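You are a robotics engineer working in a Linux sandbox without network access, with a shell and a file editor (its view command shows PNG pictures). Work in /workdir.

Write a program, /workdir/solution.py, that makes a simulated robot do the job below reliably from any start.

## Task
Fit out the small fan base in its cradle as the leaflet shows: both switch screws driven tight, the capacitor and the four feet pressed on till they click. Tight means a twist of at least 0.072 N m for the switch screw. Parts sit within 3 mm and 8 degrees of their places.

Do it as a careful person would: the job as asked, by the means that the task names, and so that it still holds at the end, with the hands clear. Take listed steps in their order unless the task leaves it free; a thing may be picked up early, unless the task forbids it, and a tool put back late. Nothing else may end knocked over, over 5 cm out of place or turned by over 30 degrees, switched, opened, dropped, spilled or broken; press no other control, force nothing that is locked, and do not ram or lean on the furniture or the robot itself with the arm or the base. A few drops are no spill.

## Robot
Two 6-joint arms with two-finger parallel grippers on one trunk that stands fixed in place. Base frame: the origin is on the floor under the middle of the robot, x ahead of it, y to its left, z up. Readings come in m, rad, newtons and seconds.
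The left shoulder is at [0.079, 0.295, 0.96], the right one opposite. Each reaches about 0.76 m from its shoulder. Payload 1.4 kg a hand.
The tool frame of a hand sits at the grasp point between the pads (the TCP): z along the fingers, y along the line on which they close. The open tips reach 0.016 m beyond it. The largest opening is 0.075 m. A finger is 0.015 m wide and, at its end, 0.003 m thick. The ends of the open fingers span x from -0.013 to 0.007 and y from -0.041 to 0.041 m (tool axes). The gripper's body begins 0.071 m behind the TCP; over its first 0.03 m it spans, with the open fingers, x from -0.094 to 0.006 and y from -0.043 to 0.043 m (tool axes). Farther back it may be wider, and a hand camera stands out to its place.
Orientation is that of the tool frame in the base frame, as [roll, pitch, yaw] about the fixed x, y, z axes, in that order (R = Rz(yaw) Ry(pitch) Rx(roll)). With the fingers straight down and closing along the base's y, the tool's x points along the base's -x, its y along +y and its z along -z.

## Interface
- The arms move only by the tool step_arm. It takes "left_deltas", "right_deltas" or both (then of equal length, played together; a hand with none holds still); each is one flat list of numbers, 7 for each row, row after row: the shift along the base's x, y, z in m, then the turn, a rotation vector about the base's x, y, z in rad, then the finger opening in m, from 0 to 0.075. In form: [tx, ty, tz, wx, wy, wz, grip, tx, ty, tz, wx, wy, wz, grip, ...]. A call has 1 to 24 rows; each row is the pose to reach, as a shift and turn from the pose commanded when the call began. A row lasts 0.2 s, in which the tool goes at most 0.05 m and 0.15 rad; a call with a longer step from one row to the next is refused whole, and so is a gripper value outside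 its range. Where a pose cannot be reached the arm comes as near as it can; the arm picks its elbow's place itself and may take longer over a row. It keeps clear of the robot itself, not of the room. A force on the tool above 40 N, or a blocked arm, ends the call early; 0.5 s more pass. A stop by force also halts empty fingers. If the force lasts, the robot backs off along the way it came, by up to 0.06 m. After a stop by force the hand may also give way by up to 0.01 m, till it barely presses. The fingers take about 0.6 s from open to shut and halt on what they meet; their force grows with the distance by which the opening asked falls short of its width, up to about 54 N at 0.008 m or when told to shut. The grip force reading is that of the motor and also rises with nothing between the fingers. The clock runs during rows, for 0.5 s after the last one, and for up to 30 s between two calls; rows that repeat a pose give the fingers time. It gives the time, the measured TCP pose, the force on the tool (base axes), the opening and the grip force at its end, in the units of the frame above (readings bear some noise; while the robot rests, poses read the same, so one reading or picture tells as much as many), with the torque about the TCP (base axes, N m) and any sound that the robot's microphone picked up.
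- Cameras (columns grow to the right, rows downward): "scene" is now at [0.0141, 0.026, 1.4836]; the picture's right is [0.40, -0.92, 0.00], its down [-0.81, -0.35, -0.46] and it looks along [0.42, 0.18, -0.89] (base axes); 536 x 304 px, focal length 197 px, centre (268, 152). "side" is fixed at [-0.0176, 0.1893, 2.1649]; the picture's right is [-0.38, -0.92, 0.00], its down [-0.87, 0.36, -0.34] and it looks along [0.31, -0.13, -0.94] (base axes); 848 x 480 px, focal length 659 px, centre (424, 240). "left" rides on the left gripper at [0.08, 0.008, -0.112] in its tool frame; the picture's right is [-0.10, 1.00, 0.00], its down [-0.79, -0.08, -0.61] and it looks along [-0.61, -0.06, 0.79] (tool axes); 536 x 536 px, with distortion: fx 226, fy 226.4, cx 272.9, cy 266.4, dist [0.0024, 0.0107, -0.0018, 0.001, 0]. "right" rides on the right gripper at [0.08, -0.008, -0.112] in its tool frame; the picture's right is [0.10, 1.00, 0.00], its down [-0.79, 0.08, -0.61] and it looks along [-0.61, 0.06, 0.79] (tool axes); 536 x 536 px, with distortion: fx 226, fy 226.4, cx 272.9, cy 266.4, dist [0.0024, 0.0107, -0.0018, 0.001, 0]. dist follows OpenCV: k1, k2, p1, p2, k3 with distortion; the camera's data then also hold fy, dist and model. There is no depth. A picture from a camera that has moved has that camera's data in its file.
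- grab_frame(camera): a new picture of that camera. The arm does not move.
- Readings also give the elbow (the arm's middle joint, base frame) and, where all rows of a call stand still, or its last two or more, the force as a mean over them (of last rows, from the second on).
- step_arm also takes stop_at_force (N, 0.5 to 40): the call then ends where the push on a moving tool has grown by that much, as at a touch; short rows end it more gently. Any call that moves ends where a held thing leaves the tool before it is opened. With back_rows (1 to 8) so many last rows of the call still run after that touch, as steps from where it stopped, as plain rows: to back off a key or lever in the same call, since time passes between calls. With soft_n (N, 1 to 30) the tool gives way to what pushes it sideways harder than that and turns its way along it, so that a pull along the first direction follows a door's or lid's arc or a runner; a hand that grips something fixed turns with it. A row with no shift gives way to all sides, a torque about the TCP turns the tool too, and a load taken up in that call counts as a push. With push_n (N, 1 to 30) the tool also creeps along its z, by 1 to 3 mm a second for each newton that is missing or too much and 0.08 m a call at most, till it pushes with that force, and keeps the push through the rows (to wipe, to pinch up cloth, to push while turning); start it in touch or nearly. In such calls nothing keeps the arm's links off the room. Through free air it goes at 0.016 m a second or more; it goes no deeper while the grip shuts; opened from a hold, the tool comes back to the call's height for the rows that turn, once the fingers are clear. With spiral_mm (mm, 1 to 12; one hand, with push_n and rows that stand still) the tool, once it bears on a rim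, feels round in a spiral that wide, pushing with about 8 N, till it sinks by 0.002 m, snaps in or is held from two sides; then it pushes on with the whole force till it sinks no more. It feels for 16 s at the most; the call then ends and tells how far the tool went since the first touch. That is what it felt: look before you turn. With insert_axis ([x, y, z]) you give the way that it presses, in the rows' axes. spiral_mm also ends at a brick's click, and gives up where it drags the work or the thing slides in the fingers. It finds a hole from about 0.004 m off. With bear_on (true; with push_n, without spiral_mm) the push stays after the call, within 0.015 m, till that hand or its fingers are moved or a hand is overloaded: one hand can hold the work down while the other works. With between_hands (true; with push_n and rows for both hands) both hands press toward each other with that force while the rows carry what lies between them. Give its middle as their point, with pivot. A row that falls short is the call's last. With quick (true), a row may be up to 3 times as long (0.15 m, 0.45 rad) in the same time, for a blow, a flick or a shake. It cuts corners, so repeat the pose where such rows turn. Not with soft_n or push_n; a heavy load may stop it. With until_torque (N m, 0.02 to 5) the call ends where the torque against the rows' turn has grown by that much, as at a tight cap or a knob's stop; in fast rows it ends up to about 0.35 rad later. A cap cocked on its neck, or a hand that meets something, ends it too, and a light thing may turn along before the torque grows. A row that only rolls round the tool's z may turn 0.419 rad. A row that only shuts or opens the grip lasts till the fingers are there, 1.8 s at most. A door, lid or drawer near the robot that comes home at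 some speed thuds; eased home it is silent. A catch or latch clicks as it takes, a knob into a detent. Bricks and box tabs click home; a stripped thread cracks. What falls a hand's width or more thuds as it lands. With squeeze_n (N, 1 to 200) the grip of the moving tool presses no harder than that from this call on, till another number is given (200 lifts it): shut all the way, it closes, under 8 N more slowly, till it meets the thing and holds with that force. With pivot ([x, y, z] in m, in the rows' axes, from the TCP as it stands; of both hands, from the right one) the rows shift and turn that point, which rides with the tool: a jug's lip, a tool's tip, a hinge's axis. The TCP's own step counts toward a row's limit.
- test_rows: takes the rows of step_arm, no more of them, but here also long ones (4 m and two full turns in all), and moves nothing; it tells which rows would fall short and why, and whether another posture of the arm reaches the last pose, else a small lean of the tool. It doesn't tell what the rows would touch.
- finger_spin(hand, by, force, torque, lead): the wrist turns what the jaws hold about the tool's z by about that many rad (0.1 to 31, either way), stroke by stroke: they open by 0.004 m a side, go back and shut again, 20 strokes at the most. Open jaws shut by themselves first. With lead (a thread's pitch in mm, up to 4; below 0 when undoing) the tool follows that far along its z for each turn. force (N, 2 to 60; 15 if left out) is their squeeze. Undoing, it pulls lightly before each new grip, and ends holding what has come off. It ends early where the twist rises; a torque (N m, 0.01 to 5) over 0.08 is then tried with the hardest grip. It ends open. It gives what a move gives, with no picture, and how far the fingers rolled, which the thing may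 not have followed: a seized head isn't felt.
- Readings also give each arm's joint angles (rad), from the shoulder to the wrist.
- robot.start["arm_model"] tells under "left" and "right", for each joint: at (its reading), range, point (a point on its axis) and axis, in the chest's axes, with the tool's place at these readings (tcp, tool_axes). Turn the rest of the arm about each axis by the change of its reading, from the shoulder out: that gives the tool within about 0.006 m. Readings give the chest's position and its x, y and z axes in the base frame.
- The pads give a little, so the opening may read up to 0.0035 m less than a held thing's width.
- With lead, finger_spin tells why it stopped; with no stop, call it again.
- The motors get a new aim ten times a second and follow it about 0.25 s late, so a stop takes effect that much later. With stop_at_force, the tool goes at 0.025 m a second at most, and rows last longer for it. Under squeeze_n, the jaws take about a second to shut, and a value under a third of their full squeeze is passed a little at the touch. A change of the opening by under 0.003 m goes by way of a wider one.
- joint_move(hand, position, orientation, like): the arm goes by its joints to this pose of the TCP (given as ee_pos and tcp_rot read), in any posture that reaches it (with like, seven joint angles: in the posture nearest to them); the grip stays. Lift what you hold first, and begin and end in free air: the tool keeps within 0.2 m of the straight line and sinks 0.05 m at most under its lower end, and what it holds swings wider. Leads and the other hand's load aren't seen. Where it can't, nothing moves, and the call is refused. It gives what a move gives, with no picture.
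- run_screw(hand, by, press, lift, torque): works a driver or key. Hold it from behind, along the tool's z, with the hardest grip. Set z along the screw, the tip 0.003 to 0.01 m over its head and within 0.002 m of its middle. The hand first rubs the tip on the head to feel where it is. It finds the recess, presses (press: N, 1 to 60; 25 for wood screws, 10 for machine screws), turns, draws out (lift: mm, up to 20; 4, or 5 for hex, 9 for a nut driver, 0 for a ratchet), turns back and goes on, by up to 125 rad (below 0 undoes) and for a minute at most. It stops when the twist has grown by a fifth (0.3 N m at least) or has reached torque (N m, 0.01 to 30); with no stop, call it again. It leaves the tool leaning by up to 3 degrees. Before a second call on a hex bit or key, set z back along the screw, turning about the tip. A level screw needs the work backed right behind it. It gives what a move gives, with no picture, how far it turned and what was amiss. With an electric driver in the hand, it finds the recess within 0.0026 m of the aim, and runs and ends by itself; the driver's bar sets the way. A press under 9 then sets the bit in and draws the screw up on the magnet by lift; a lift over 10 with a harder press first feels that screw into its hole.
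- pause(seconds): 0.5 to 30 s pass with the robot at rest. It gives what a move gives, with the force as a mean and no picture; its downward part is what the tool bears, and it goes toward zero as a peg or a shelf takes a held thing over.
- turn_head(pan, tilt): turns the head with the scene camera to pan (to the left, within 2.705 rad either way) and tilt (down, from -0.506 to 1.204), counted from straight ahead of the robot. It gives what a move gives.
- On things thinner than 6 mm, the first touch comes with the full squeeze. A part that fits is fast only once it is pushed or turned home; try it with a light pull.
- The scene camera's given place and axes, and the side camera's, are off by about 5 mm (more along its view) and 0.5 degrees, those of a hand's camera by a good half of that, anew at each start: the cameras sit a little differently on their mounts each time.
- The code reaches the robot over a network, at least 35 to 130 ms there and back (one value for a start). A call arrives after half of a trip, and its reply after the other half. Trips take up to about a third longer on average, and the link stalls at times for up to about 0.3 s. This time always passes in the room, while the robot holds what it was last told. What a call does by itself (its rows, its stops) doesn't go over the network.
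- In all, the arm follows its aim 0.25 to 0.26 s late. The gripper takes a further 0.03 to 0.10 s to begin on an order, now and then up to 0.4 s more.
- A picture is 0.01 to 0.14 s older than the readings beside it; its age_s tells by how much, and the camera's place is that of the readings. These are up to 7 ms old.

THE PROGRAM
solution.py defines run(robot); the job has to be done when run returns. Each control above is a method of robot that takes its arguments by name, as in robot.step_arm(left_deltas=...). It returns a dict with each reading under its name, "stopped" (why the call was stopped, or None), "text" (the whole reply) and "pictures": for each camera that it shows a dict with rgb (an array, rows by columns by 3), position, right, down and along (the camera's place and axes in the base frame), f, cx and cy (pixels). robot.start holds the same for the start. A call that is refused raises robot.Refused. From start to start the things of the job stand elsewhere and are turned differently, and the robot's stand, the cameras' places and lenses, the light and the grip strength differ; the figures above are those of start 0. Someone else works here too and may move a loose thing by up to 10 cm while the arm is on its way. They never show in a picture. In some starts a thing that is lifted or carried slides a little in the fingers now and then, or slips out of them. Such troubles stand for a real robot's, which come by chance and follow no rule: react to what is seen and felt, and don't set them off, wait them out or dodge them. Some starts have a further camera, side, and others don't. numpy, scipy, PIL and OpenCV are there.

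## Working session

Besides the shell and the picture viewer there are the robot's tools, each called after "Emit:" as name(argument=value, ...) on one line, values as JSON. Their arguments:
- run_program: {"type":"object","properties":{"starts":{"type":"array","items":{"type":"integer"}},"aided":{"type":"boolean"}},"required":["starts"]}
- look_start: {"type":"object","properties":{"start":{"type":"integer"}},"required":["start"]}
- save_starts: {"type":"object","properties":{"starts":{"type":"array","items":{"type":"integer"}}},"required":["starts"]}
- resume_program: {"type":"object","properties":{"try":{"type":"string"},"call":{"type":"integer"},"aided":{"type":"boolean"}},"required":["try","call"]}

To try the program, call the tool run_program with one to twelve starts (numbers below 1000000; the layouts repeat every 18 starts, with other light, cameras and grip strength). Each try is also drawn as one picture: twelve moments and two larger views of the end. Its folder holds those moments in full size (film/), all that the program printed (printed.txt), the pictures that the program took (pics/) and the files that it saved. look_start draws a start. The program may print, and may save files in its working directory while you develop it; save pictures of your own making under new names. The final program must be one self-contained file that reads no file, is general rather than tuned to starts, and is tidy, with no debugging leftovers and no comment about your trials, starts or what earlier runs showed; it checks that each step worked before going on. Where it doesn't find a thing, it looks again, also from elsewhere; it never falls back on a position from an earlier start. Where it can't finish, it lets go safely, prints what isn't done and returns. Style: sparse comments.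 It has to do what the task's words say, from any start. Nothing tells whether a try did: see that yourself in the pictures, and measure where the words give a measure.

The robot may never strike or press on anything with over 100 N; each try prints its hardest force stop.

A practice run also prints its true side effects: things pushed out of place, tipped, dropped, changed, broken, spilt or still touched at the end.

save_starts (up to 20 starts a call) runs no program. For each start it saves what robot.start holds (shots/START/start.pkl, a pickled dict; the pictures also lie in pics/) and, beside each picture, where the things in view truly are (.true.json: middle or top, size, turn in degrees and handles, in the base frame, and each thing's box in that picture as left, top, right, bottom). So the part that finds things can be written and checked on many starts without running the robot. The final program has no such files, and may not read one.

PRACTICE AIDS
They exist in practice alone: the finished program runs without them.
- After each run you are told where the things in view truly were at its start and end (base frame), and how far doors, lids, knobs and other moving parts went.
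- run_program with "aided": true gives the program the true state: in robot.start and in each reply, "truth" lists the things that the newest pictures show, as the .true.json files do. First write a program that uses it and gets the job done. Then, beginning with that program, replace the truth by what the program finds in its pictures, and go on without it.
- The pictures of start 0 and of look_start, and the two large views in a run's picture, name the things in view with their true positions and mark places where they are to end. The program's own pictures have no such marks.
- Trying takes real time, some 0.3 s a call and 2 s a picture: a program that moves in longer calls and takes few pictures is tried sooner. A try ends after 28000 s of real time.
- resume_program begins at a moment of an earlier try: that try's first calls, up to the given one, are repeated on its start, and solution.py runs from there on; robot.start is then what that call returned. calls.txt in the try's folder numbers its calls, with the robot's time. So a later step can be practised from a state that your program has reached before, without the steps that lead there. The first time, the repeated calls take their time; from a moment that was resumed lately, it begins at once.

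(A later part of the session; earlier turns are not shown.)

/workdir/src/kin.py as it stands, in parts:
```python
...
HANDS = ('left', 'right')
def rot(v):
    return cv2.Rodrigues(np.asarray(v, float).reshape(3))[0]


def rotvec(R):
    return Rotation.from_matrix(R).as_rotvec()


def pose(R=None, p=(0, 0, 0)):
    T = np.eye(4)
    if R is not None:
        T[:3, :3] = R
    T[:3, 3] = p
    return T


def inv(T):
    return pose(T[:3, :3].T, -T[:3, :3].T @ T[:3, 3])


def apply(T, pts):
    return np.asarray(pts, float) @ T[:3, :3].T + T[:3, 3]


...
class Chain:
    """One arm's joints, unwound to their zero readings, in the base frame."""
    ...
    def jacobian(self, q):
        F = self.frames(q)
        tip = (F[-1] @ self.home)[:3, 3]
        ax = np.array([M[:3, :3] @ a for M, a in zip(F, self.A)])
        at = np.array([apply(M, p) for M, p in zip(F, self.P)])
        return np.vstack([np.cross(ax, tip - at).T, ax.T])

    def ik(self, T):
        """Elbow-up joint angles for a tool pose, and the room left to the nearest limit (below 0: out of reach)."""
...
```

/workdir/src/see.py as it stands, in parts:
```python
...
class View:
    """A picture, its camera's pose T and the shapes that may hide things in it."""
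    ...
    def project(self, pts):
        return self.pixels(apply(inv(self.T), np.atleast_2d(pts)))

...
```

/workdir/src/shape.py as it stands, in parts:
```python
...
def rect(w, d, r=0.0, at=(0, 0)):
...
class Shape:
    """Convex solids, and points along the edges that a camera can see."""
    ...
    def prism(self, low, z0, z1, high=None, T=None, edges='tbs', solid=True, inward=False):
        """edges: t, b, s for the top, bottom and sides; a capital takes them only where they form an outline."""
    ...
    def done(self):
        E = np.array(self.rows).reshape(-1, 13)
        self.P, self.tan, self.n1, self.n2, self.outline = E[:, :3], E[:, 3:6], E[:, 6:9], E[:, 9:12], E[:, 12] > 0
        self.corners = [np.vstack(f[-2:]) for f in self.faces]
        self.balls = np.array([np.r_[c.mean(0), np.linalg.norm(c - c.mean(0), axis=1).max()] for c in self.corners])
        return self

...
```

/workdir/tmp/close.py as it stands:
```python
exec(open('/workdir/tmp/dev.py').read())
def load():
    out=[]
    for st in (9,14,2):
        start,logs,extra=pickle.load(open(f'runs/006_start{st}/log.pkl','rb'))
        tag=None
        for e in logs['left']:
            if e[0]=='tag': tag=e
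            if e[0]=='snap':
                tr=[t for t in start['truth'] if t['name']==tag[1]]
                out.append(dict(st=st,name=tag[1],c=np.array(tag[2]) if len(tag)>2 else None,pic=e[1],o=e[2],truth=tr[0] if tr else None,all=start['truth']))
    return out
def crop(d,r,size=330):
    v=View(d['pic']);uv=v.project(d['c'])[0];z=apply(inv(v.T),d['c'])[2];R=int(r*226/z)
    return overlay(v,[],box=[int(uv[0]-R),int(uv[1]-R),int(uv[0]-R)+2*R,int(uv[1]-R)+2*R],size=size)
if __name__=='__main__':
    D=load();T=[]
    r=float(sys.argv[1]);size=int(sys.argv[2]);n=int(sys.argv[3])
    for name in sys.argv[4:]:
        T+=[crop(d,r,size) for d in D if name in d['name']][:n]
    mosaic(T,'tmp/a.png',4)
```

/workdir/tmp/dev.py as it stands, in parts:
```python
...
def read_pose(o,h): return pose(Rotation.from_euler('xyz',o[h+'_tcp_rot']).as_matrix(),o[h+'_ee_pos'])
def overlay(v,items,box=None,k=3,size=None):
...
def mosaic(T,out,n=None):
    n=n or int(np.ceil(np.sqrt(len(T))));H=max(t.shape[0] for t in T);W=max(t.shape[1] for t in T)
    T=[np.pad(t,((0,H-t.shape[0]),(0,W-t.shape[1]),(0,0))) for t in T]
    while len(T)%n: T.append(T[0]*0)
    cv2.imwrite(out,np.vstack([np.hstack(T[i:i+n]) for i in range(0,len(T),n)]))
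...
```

View /workdir/tmp/a.png

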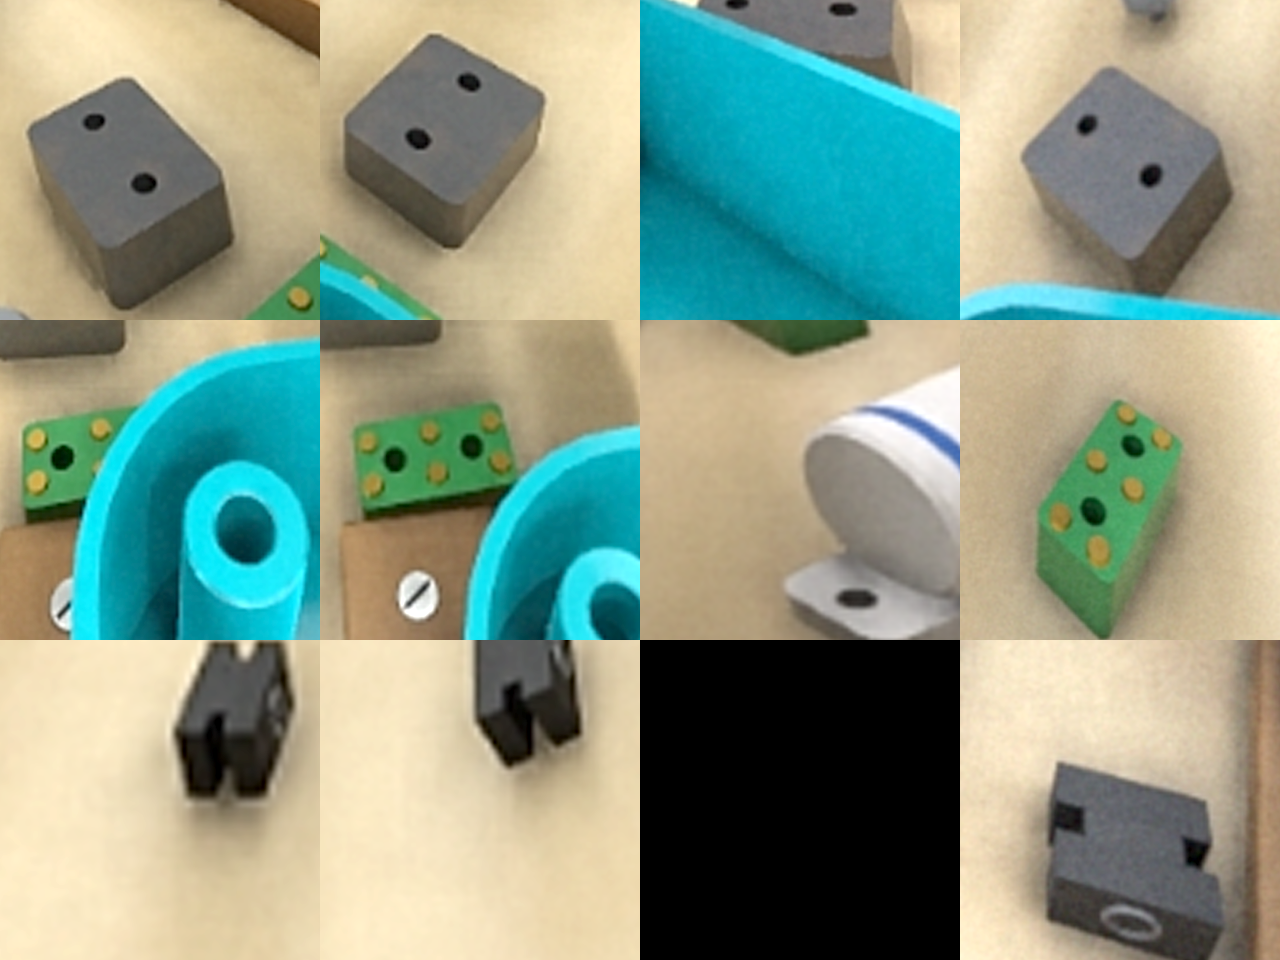

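View /workdir/tmp/b.png

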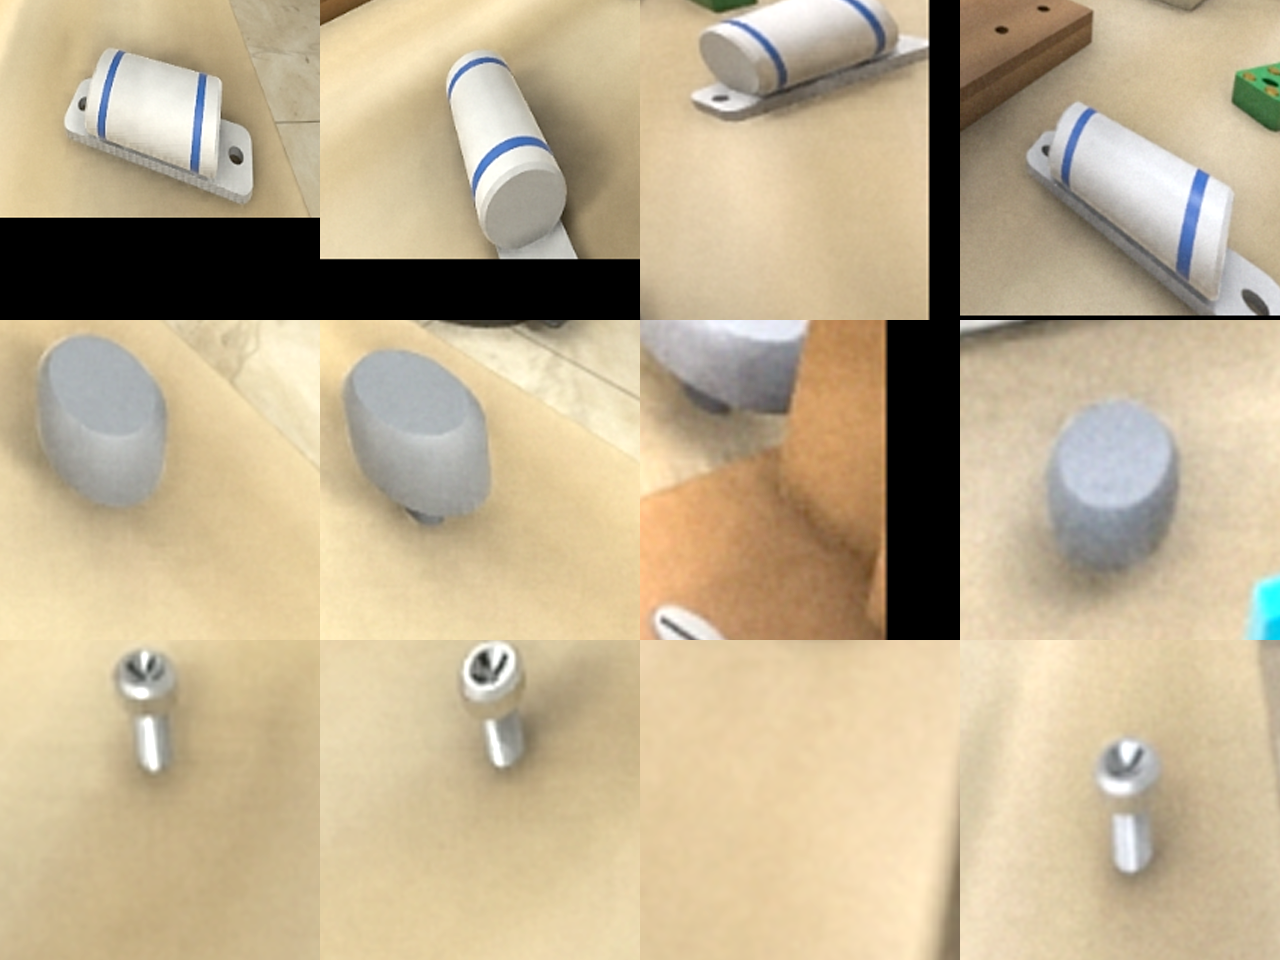

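```bash
cd /workdir && cat > tmp/c2.py <<'E'
exec(open('/workdir/tmp/close.py').read().split("if __name__")[0])
D=load()
def pick(name,r,ids,size=400): 
    L=[d for d in D if name in d['name']];return [crop(L[i],r,size) for i in ids]
T=pick('driver',0.1,(0,1,2,3))+pick('vented',0.14,(0,2,5,9))
mosaic(T,'tmp/a.png',4)
start,logs,extra=pickle.load(open('runs/006_start16/log.pkl','rb'))
S=[e for e in logs['left'] if e[0]=='snap'];print([e[2]['left_finger_gap'] for e in S])
T=[overlay(View(e[1]),[],box=[135,215,405,485],size=540) for e in (S[0],S[-1])]+[overlay(View(D[12]['pic']),[],box=[135,215,405,485],size=540)]
mosaic(T,'tmp/b.png',3)
E
python tmp/c2.py
```

```text
[0.04, 0.04, 0.04, 0.04, 0.04, 0.0151, 0.0151, 0.0151, 0.0151, 0.0151]
```

View /workdir/tmp/a.png

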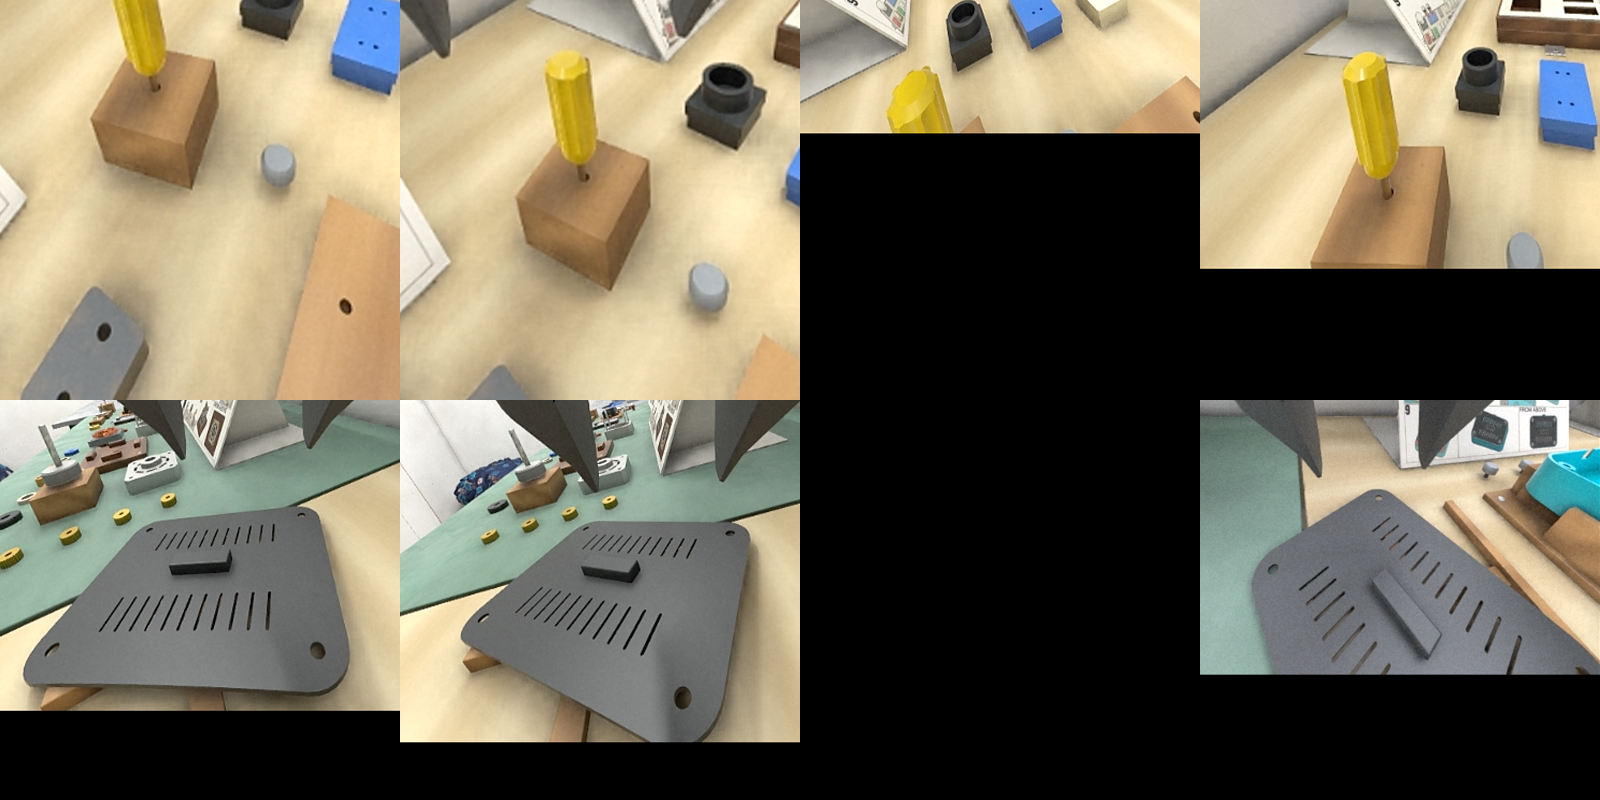

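View /workdir/tmp/b.png

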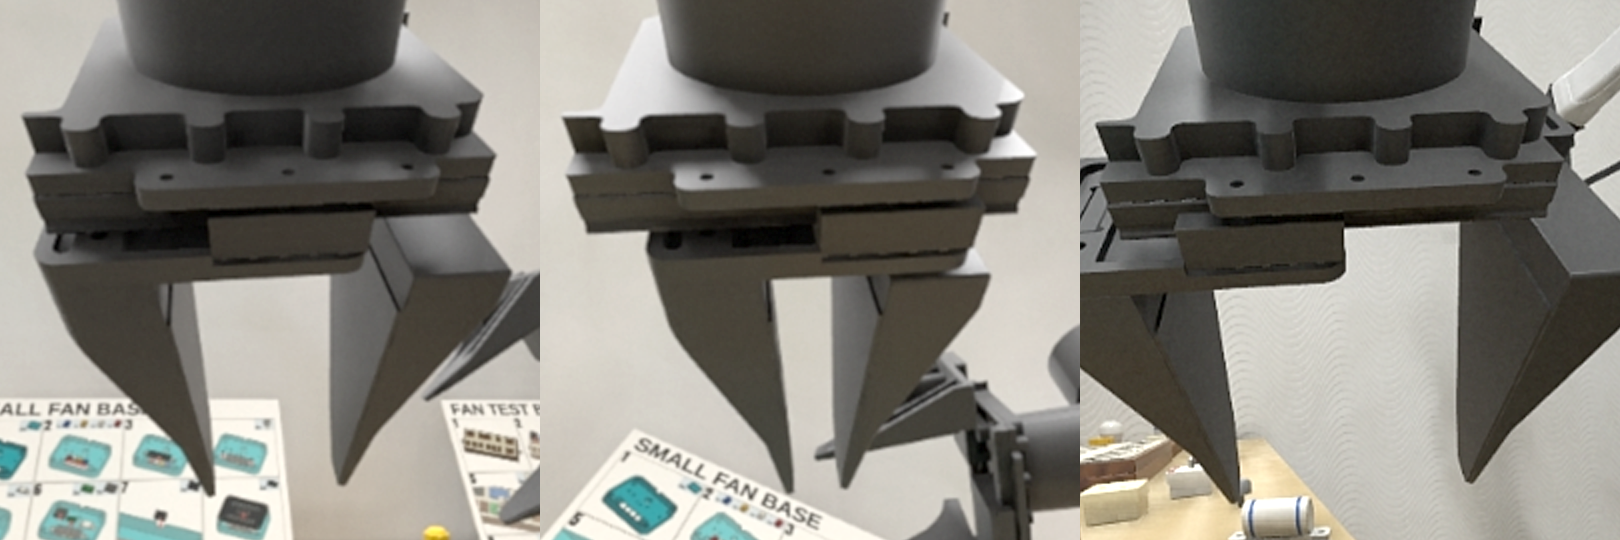

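```bash
cd /workdir && cat > tmp/c3.py <<'E'
exec(open('/workdir/tmp/close.py').read().split("if __name__")[0])
D=load()
def rectify(pic,o,h,side,k=5):
    v=View(pic);tool=read_pose(o,h);g=o[h+'_finger_gap']
    xs=np.arange(-70,30,1/k);zs=np.arange(-70,30,1/k);X,Z=np.meshgrid(xs,zs)
    P=np.c_[X.ravel()*MM,np.full(X.size,side*g/2),Z.ravel()*MM]
    uv=v.project(apply(tool,P)).reshape(X.shape+(2,)).astype(np.float32)
    im=cv2.remap(v.rgb,uv[...,0],uv[...,1],cv2.INTER_CUBIC).astype(np.float32)
    im=(255*(im/255)**0.55).astype(np.uint8)[...,::-1].copy()
    for a in range(0,100,10):
        for b in range(0,100,10): cv2.circle(im,(a*k,b*k),4 if a==b==70 else 2,(0,0,255),-1)
    return im
T=[rectify(D[i]['pic'],D[i]['o'],'left',s) for s in (1,-1) for i in (12,70,130)]
mosaic(T,'tmp/a.png',3)
E
python tmp/c3.py
```

```text
(no output)
```

View /workdir/tmp/a.png

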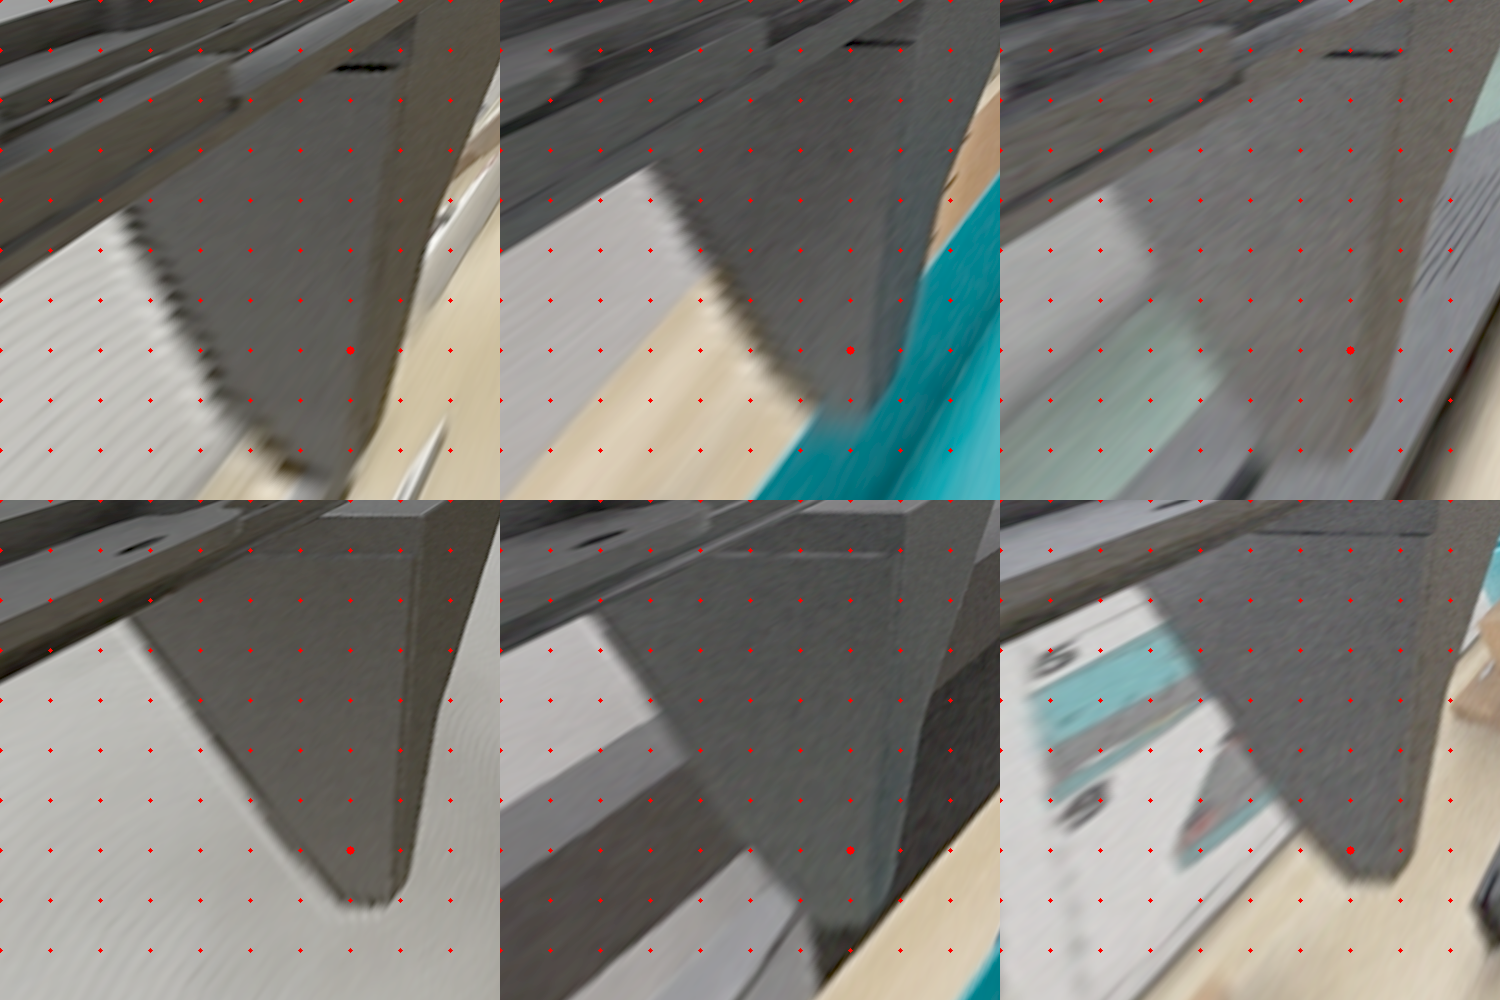

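```bash
cd /workdir && cat > tmp/k.py <<'E'
exec(open('/workdir/tmp/dev.py').read())
for st in (9,14,2):
    start,logs,extra=pickle.load(open(f'runs/006_start{st}/log.pkl','rb'))
    c=Chain(start,'left');X=[];Y=[]
    for e in logs['left']:
        if e[0]=='go':
            q=c.ik(read_pose(e[2],'left'))[0];qc=c.ik(e[1])[0]
            tau=c.jacobian(q).T@np.r_[e[2]['left_wrist_force'],e[2]['left_ft_torque']]
            X.append(qc-q);Y.append(tau)
    X=np.array(X);Y=np.array(Y)
    for j in range(6):
        A=np.c_[X[:,j],np.ones(len(X))];k=np.linalg.lstsq(A,Y[:,j],rcond=None)[0]
        print(st,j,k,'res',np.std(Y[:,j]-A@k).round(3),'dq pct',np.percentile(X[:,j]*1e3,[3,20,50,80,97]))
print(e[2]['text'] if e[0]=='go' else logs['left'][-2][2]['text'])
E
python tmp/k.py
```

```text
9 0 [-0.58 -0.01] res 0.466 dq pct [-147.53  -63.3   -11.86    4.39   53.46]
9 1 [-1.2  0.2] res 0.868 dq pct [-161.51  -56.01   13.73   76.09  148.72]
9 2 [0.24 0.3 ] res 1.79 dq pct [-127.47  -14.68   65.37  178.46  399.14]
9 3 [-0.14  0.26] res 1.371 dq pct [-407.36 -296.9  -131.1    13.24   81.32]
9 4 [-0.02  0.01] res 0.189 dq pct [-181.17 -127.31  -13.04   51.3   226.27]
9 5 [ 0.04 -0.  ] res 0.183 dq pct [-15.73   0.01  76.81 133.1  560.66]
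14 0 [ 0.66 -0.1 ] res 0.665 dq pct [-181.4    -7.42  143.59  298.46  567.19]
14 1 [0.1  0.27] res 0.808 dq pct [-400.73  -26.41   30.24  414.38  633.33]
14 2 [-0.46  0.43] res 1.59 dq pct [-771.37 -425.99  -21.54  149.97  504.1 ]
14 3 [0.02 0.35] res 1.135 dq pct [-704.3   -98.34   13.42  124.6   466.84]
14 4 [-0.04  0.  ] res 0.229 dq pct [-1031.48  -389.94   -13.83    81.45   194.85]
14 5 [0.02 0.01] res 0.171 dq pct [-1028.4   -147.75    15.45   343.76   444.03]
2 0 [-2.58  0.01] res 0.455 dq pct [-11.52  -0.31  31.57  70.03 142.06]
2 1 [-0.75  0.29] res 0.985 dq pct [-210.69 -149.47  -56.83    9.93   30.74]
2 2 [-0.74  0.77] res 1.826 dq pct [-27.28  15.67 156.06 275.31 427.5 ]
2 3 [0.38 0.55] res 1.299 dq pct [-378.45 -309.12 -232.01   -7.23   38.47]
2 4 [0.17 0.  ] res 0.175 dq pct [-119.17  -20.91   17.8   129.04  194.15]
2 5 [-0.33  0.04] res 0.176 dq pct [-13.96  14.9   97.51 126.42 205.36]
t: 203.4
left_ee_pos: [0.5741, 0.2993, 0.8291]
left_tcp_rot: [3.006, 0.522, -2.956]
left_wrist_force: [9.4, -1.5, -1.3]
left_mean force: [9.37, -1.24, -0.88]
left_ft_torque: [0.0, 0.1, -0.05]
left_finger_gap: 0.0751
left_grasp_force: 0.1
left_joint angles: [0.065, 0.78, 0.0, 1.389, 0.496, 1.827, 0.223]
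left_elbow: [0.2648, 0.2871, 1.1479]
right_ee_pos: [0.2715, -0.4203, 1.0016]
right_tcp_rot: [3.14, 0.005, 2.639]
right_wrist_force: [-0.4, -0.1, 0.0]
right_mean force: [-0.39, 0.44, -0.14]
right_ft_torque: [-0.04, 0.0, -0.05]
right_finger_gap: 0.0751
right_grasp_force: 0.0
right_joint angles: [-0.515, 0.054, 0.0, 1.682, 1.398, 1.569, -0.012]
right_elbow: [0.09, -0.3171, 1.2239]
left joints allow a turn about the tool's z of: [2.269, -1.745]
chest position: [0.0002, 0.0001, 0.9599]
chest axes: [[1.0, 0.0, 0.0], [0.0, 1.0, 0.0], [0.0, 0.0, 1.0]]
head pan, tilt: [0.616, 0.82]
```

```bash
cd /workdir && cat > tmp/layouts.py <<'E'
exec(open('/workdir/tmp/dev.py').read())
def truth(st):
    out={}
    for f in sorted(glob.glob(f'shots/{st}/pics/*.true.json')):
        d=json.load(open(f));d=d['things'] if isinstance(d,dict) and 'things' in d else d
        for t in d: out[(t['name'],tuple(t.get('centre',t.get('top',[0]))))]=t
    return list(out.values())
if __name__=='__main__':
  for st in range(18):
    T=truth(st);s=''
    for t in T:
        if 'centre' not in t: continue
        x,y,z=t['centre'];l=math.hypot(x-.06,y-.3);r=math.hypot(x-.06,y+.3)
        n=t['name'].split()[0][:3] if 'key' in t['name'] else t['name'].split()[-1][:4]
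        if min(l,r)>0.58 or l>0.64: s+=f" {n}({x*100:.0f},{y*100:.0f}|{l*100:.0f}/{r*100:.0f})"
    print(st,len(T),s)
E
python tmp/layouts.py
```

```text
0 16  scre(70,3|69/72) scre(64,0|65/66) foot(65,-8|70/63)
1 16  bloc(52,-19|67/48) grom(66,27|60/83) capa(65,-5|69/64)
2 16  foot(66,33|60/87)
3 16  weig(60,-4|64/60) foot(62,8|60/67) foot(61,-10|68/58) foot(47,-19|64/42)
4 16  red(65,25|59/81) yel(63,8|61/68) foot(60,1|61/62) foot(64,2|64/66)
5 16  weig(67,-14|75/63) bloc(74,-11|80/70) capa(47,-20|64/42) foot(49,-32|75/43) foot(43,-30|70/37) foot(52,-26|73/47)
6 16 
7 16  weig(69,-6|72/68) plat(63,40|58/90) capa(47,-22|66/42) foot(74,-1|75/74) foot(68,-1|70/69) foot(68,-18|78/64)
8 16  weig(65,-3|68/65) foot(42,-26|66/36) foot(60,-2|62/61)
9 16 
10 16  weig(68,-8|73/66) plat(66,36|60/89) foot(49,-18|64/45) foot(57,-24|74/51)
11 16  red(64,28|58/82) weig(57,0|59/59) bloc(55,-16|67/51) foot(64,18|59/75)
12 16  blu(62,16|58/73) foot(57,-26|76/51) foot(49,-24|69/43)
13 16  yel(71,28|65/87) weig(72,-2|74/72) scre(53,-20|69/48) foot(67,-1|68/67) bloc(58,-8|65/56)
14 16 
15 16  weig(68,12|65/75) scre(50,-19|66/45) foot(65,-7|70/64) foot(54,-20|70/49) foot(61,-2|64/61)
16 16  red(62,-5|66/62) weig(59,-16|70/55) scre(65,-1|67/66) foot(40,-30|69/34) foot(34,-33|69/28) foot(57,-10|65/55)
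17 16  weig(65,-15|74/60) bloc(60,-11|68/57) capa(57,-30|78/51) foot(45,-26|68/39) foot(38,-28|67/32)
```

```bash
cd /workdir && cat > tmp/k.py <<'E'
exec(open('/workdir/tmp/dev.py').read())
for st in (9,14,2):
    start,logs,extra=pickle.load(open(f'runs/006_start{st}/log.pkl','rb'))
    c=Chain(start,'left');X=[];Y=[];prev=np.zeros(3);n=0
    for e in logs['left']:
        if e[0]=='go':
            M=read_pose(e[2],'left');q=c.ik(M)[0];qc=c.ik(e[1])[0]
            err=rotvec(M[:3,:3]@e[1][:3,:3].T)
            ex=[l for l in e[2]['text'].split('\n') if not l.startswith(('left','right','chest','head','t:'))]
            if (np.linalg.norm(err-prev)>0.12 or ex) and n<4: print(st,e[2]['t'],q,qc,(M-e[1])[:3,3]*1e3,ex,e[2]['stopped']);n+=1
            prev=err
for st in (9,14,16,5):
    start,logs=pickle.load(open(f'runs/005_start{st}/log.pkl','rb'))
    for h in HANDS:
      c=Chain(start,h);X=[];Y=[]
      for e in logs[h]:
        if e[0]=='go':
            q=c.ik(read_pose(e[2],h))[0];qc=c.ik(e[1])[0]
            tau=c.jacobian(q).T@np.r_[e[2][h+'_wrist_force'],e[2][h+'_ft_torque']]
            X.append(qc-q);Y.append(tau)
      X=np.array(X);Y=np.array(Y);s=''
      if len(X)<8: continue
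      for j in range(6):
        A=np.c_[X[:,j],np.ones(len(X))];k=np.linalg.lstsq(A,Y[:,j],rcond=None)[0]
        s+=f' |{k[0]:.1f} {k[1]:.2f} r{np.std(Y[:,j]-A@k):.2f} m{abs(X[:,j]).max()*1e3:.0f}'
      print(st,h,s)
E
python tmp/k.py
```

```text
9 71.1 [-0.17 -0.3   2.81 -0.    1.24 -0.4 ] [-0.32 -0.21  2.96 -0.37  1.08 -0.29] [-0.56 -6.43 14.45] [] None
9 84.5 [-0.41  1.02  0.54  1.25  1.54  0.23] [-0.42  0.78  1.09  0.8   1.58  0.39] [-0.77 -6.67 21.7 ] [] None
9 89.6 [-0.36  0.76  1.09  0.87  1.55 -0.33] [-0.4   0.62  1.4   0.53  1.46 -0.22] [-2.41 -4.84  5.  ] [] None
9 95.7 [-0.32  0.77  0.98  1.17  1.22 -1.46] [-0.38  0.86  0.93  1.19  1.04 -1.38] [-2.03 -0.59 22.9 ] [] None
14 70.5 [0.74 0.17 2.43 0.43 2.35 1.27] [ 0.7   0.08  2.81 -0.65  1.62  0.13] [ 1.43 99.8   2.18] [] None
14 74.2 [1.02 0.03 2.26 0.41 2.36 0.75] [ 0.85  0.09  2.27 -0.05  1.33 -0.27] [ -1.82 106.03   2.9 ] [] None
14 76.9 [1.03 0.14 2.32 0.23 2.35 0.48] [ 0.84  0.33  2.2   0.01  1.27 -0.49] [ 4.8  99.74 41.78] [] None
14 78.6 [0.93 0.27 2.06 0.51 2.2  0.63] [ 0.77  0.44  2.07  0.05  1.19 -0.29] [ 0.94 96.49 47.03] [] None
2 61.7 [-0.8  -0.1   2.7   0.05  1.69  0.26] [-0.67 -0.24  2.9  -0.16  1.87  0.42] [ 1.71 13.17 -0.73] [] None
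2 64.3 [-0.62  0.25  2.24  0.68  2.2   1.21] [-0.48  0.28  2.28  0.74  2.36  1.45] [ 3.   14.76  1.45] [] None
2 68.8 [-0.4  -0.27  2.39  0.6   1.83  0.39] [-0.24 -0.42  2.54  0.51  1.98  0.54] [ 4.2  20.13  2.5 ] [] None
2 76.1 [-0.34 -0.17  2.38  0.61  0.91 -1.19] [-0.35 -0.23  2.5   0.45  0.76 -1.09] [ 1.53 20.28 -1.3 ] [] None
9 left  |-27.2 -0.01 r0.41 m12 |25.1 0.36 r0.42 m37 |-96.4 -0.11 r0.92 m37 |67.6 0.23 r0.87 m28 |-3.5 0.03 r0.14 m23 |-10.1 0.00 r0.15 m21
14 left  |-26.5 0.11 r0.45 m12 |27.4 0.34 r0.71 m34 |-85.6 -0.05 r1.32 m54 |35.4 0.38 r1.46 m31 |-1.5 -0.03 r0.15 m21 |-4.7 -0.02 r0.23 m22
14 right  |-48.1 -0.20 r0.45 m7 |28.6 0.40 r0.78 m48 |-91.2 0.58 r1.28 m40 |87.1 0.80 r1.20 m28 |2.1 0.03 r0.14 m20 |-4.8 0.07 r0.19 m20
16 left  |-48.1 -0.11 r0.44 m11 |24.7 0.52 r0.67 m36 |-96.2 0.05 r1.17 m38 |38.9 0.36 r1.59 m26 |0.6 0.02 r0.16 m26 |-4.7 -0.01 r0.20 m20
16 right  |-60.2 -0.07 r0.46 m10 |18.8 0.28 r0.84 m37 |-103.2 -0.44 r0.69 m38 |55.0 -0.08 r1.34 m30 |3.8 0.02 r0.12 m22 |-10.0 -0.00 r0.18 m19
5 left  |-43.7 -0.09 r0.41 m7 |34.8 0.74 r0.79 m44 |-96.0 0.33 r1.49 m34 |67.5 0.38 r1.71 m28 |0.5 0.03 r0.13 m20 |-5.9 -0.01 r0.22 m20
5 right  |-38.8 0.09 r0.46 m12 |20.6 0.24 r0.98 m39 |-71.3 -0.01 r0.97 m48 |67.1 0.34 r1.18 m36 |2.7 0.01 r0.15 m18 |-5.2 -0.01 r0.16 m25
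```

```bash
cd /workdir && cat > tmp/c4.py <<'E'
exec(open('/workdir/tmp/dev.py').read())
start,logs,extra=pickle.load(open('runs/006_start16/log.pkl','rb'))
S=[e for e in logs['right'] if e[0]=='snap'];T=[]
for e in S:
    v=View(e[1]);tool=read_pose(e[2],'left');eye=apply(inv(tool),v.T[:3,3]);print(eye,v.project(apply(tool,[[0,0,0],[0.08,0,-0.112],[-0.044,0,-0.15]])).round().tolist())
c=Chain(start,'left');print(c.lo,c.hi,c.P,c.A,c.home)
E
python tmp/c4.py; ls runs/006_start16/film runs/006_start16 | head -30
```

```text
[-0.01 -0.21 -0.04] [[415.0, 47.0], [3346.0, -2816.0], [2765.0, -1882.0]]
[-0.02 -0.    0.16] [[447.0, 162.0], [543.0, 75.0], [394.0, 211.0]]
[-0.19 -0.03  0.06] [[462.0, 72.0], [657.0, -0.0], [1794.0, -380.0]]
[-0.03 -0.14  0.07] [[233.0, 18.0], [358.0, -1032.0], [487.0, -91.0]]
[-0.06  0.15  0.09] [[444.0, 75.0], [391.0, 209.0], [593.0, 215.0]]
[-0.05  0.18  0.04] [[427.0, 101.0], [410.0, 257.0], [691.0, 234.0]]
[-0.05 -0.2  -0.03] [[364.0, 109.0], [582.0, -727.0], [3122.0, -2449.0]]
[-0.03 -0.03  0.18] [[459.0, 118.0], [384.0, 161.0], [540.0, 0.0]]
[-0.2  -0.03  0.05] [[434.0, 55.0], [572.0, 50.0], [943.0, 98.0]]
[ 0.04 -0.14  0.03] [[435.0, 102.0], [3346.0, -2816.0], [1731.0, -270.0]]
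[-2.58 -1.54  0.03 -1.54  0.03 -2.06] [3.02 2.06 3.05 1.54 3.11 2.06] [[ 0.06  0.3   0.92]
 [ 0.08  0.3   0.96]
 [ 0.08  0.3   1.22]
 [ 0.02  0.3   1.47]
 [-0.02  0.3   1.54]
 [ 0.02  0.27  1.54]] [[ 0.  0. -1.]
 [ 0.  1.  0.]
 [ 0.  1.  0.]
 [ 0.  1.  0.]
 [-1.  0. -0.]
 [ 0.  1. -0.]] [[ 1.   -0.   -0.    0.06]
 [ 0.    0.   -1.    0.13]
 [ 0.    1.    0.    1.54]
 [ 0.    0.    0.    1.  ]]
runs/006_start16:
calls.txt
film
film.png
log.pkl
pics
printed.txt
solution.py

runs/006_start16/film:
00_0s.png
01_16s.png
02_21s.png
03_34s.png
04_48s.png
05_54s.png
06_73s.png
07_79s.png
08_90s.png
09_103s.png
10_113s.png
11_120s.png
```

```bash
cd /workdir && cat >> tmp/c4.py <<'E'
def hand():
    s=Shape(4)
    s.prism(rect(100,86,0,(-44,0)),-101,-71)
    Tc=pose(rot(np.array([-496.8,-547.4,1601.6])*1e-3),(80,8,-112))
    s.prism(rect(42,42),-23,0,T=Tc)
    for y in (-1,1): s.prism(rect(70,20,0,(-27,y*30)),-60,16,rect(10,3,0,(0,y*21.5)))
    return s.done()
H=hand()
T=[overlay(View(S[i][1]),[(H,read_pose(S[i][2],'left'))],box=[256,0,536,280],size=700) for i in (4,5)]
mosaic(T,'tmp/a.png',2)
E
python tmp/c4.py >/dev/null
```

```text
(no output)
```

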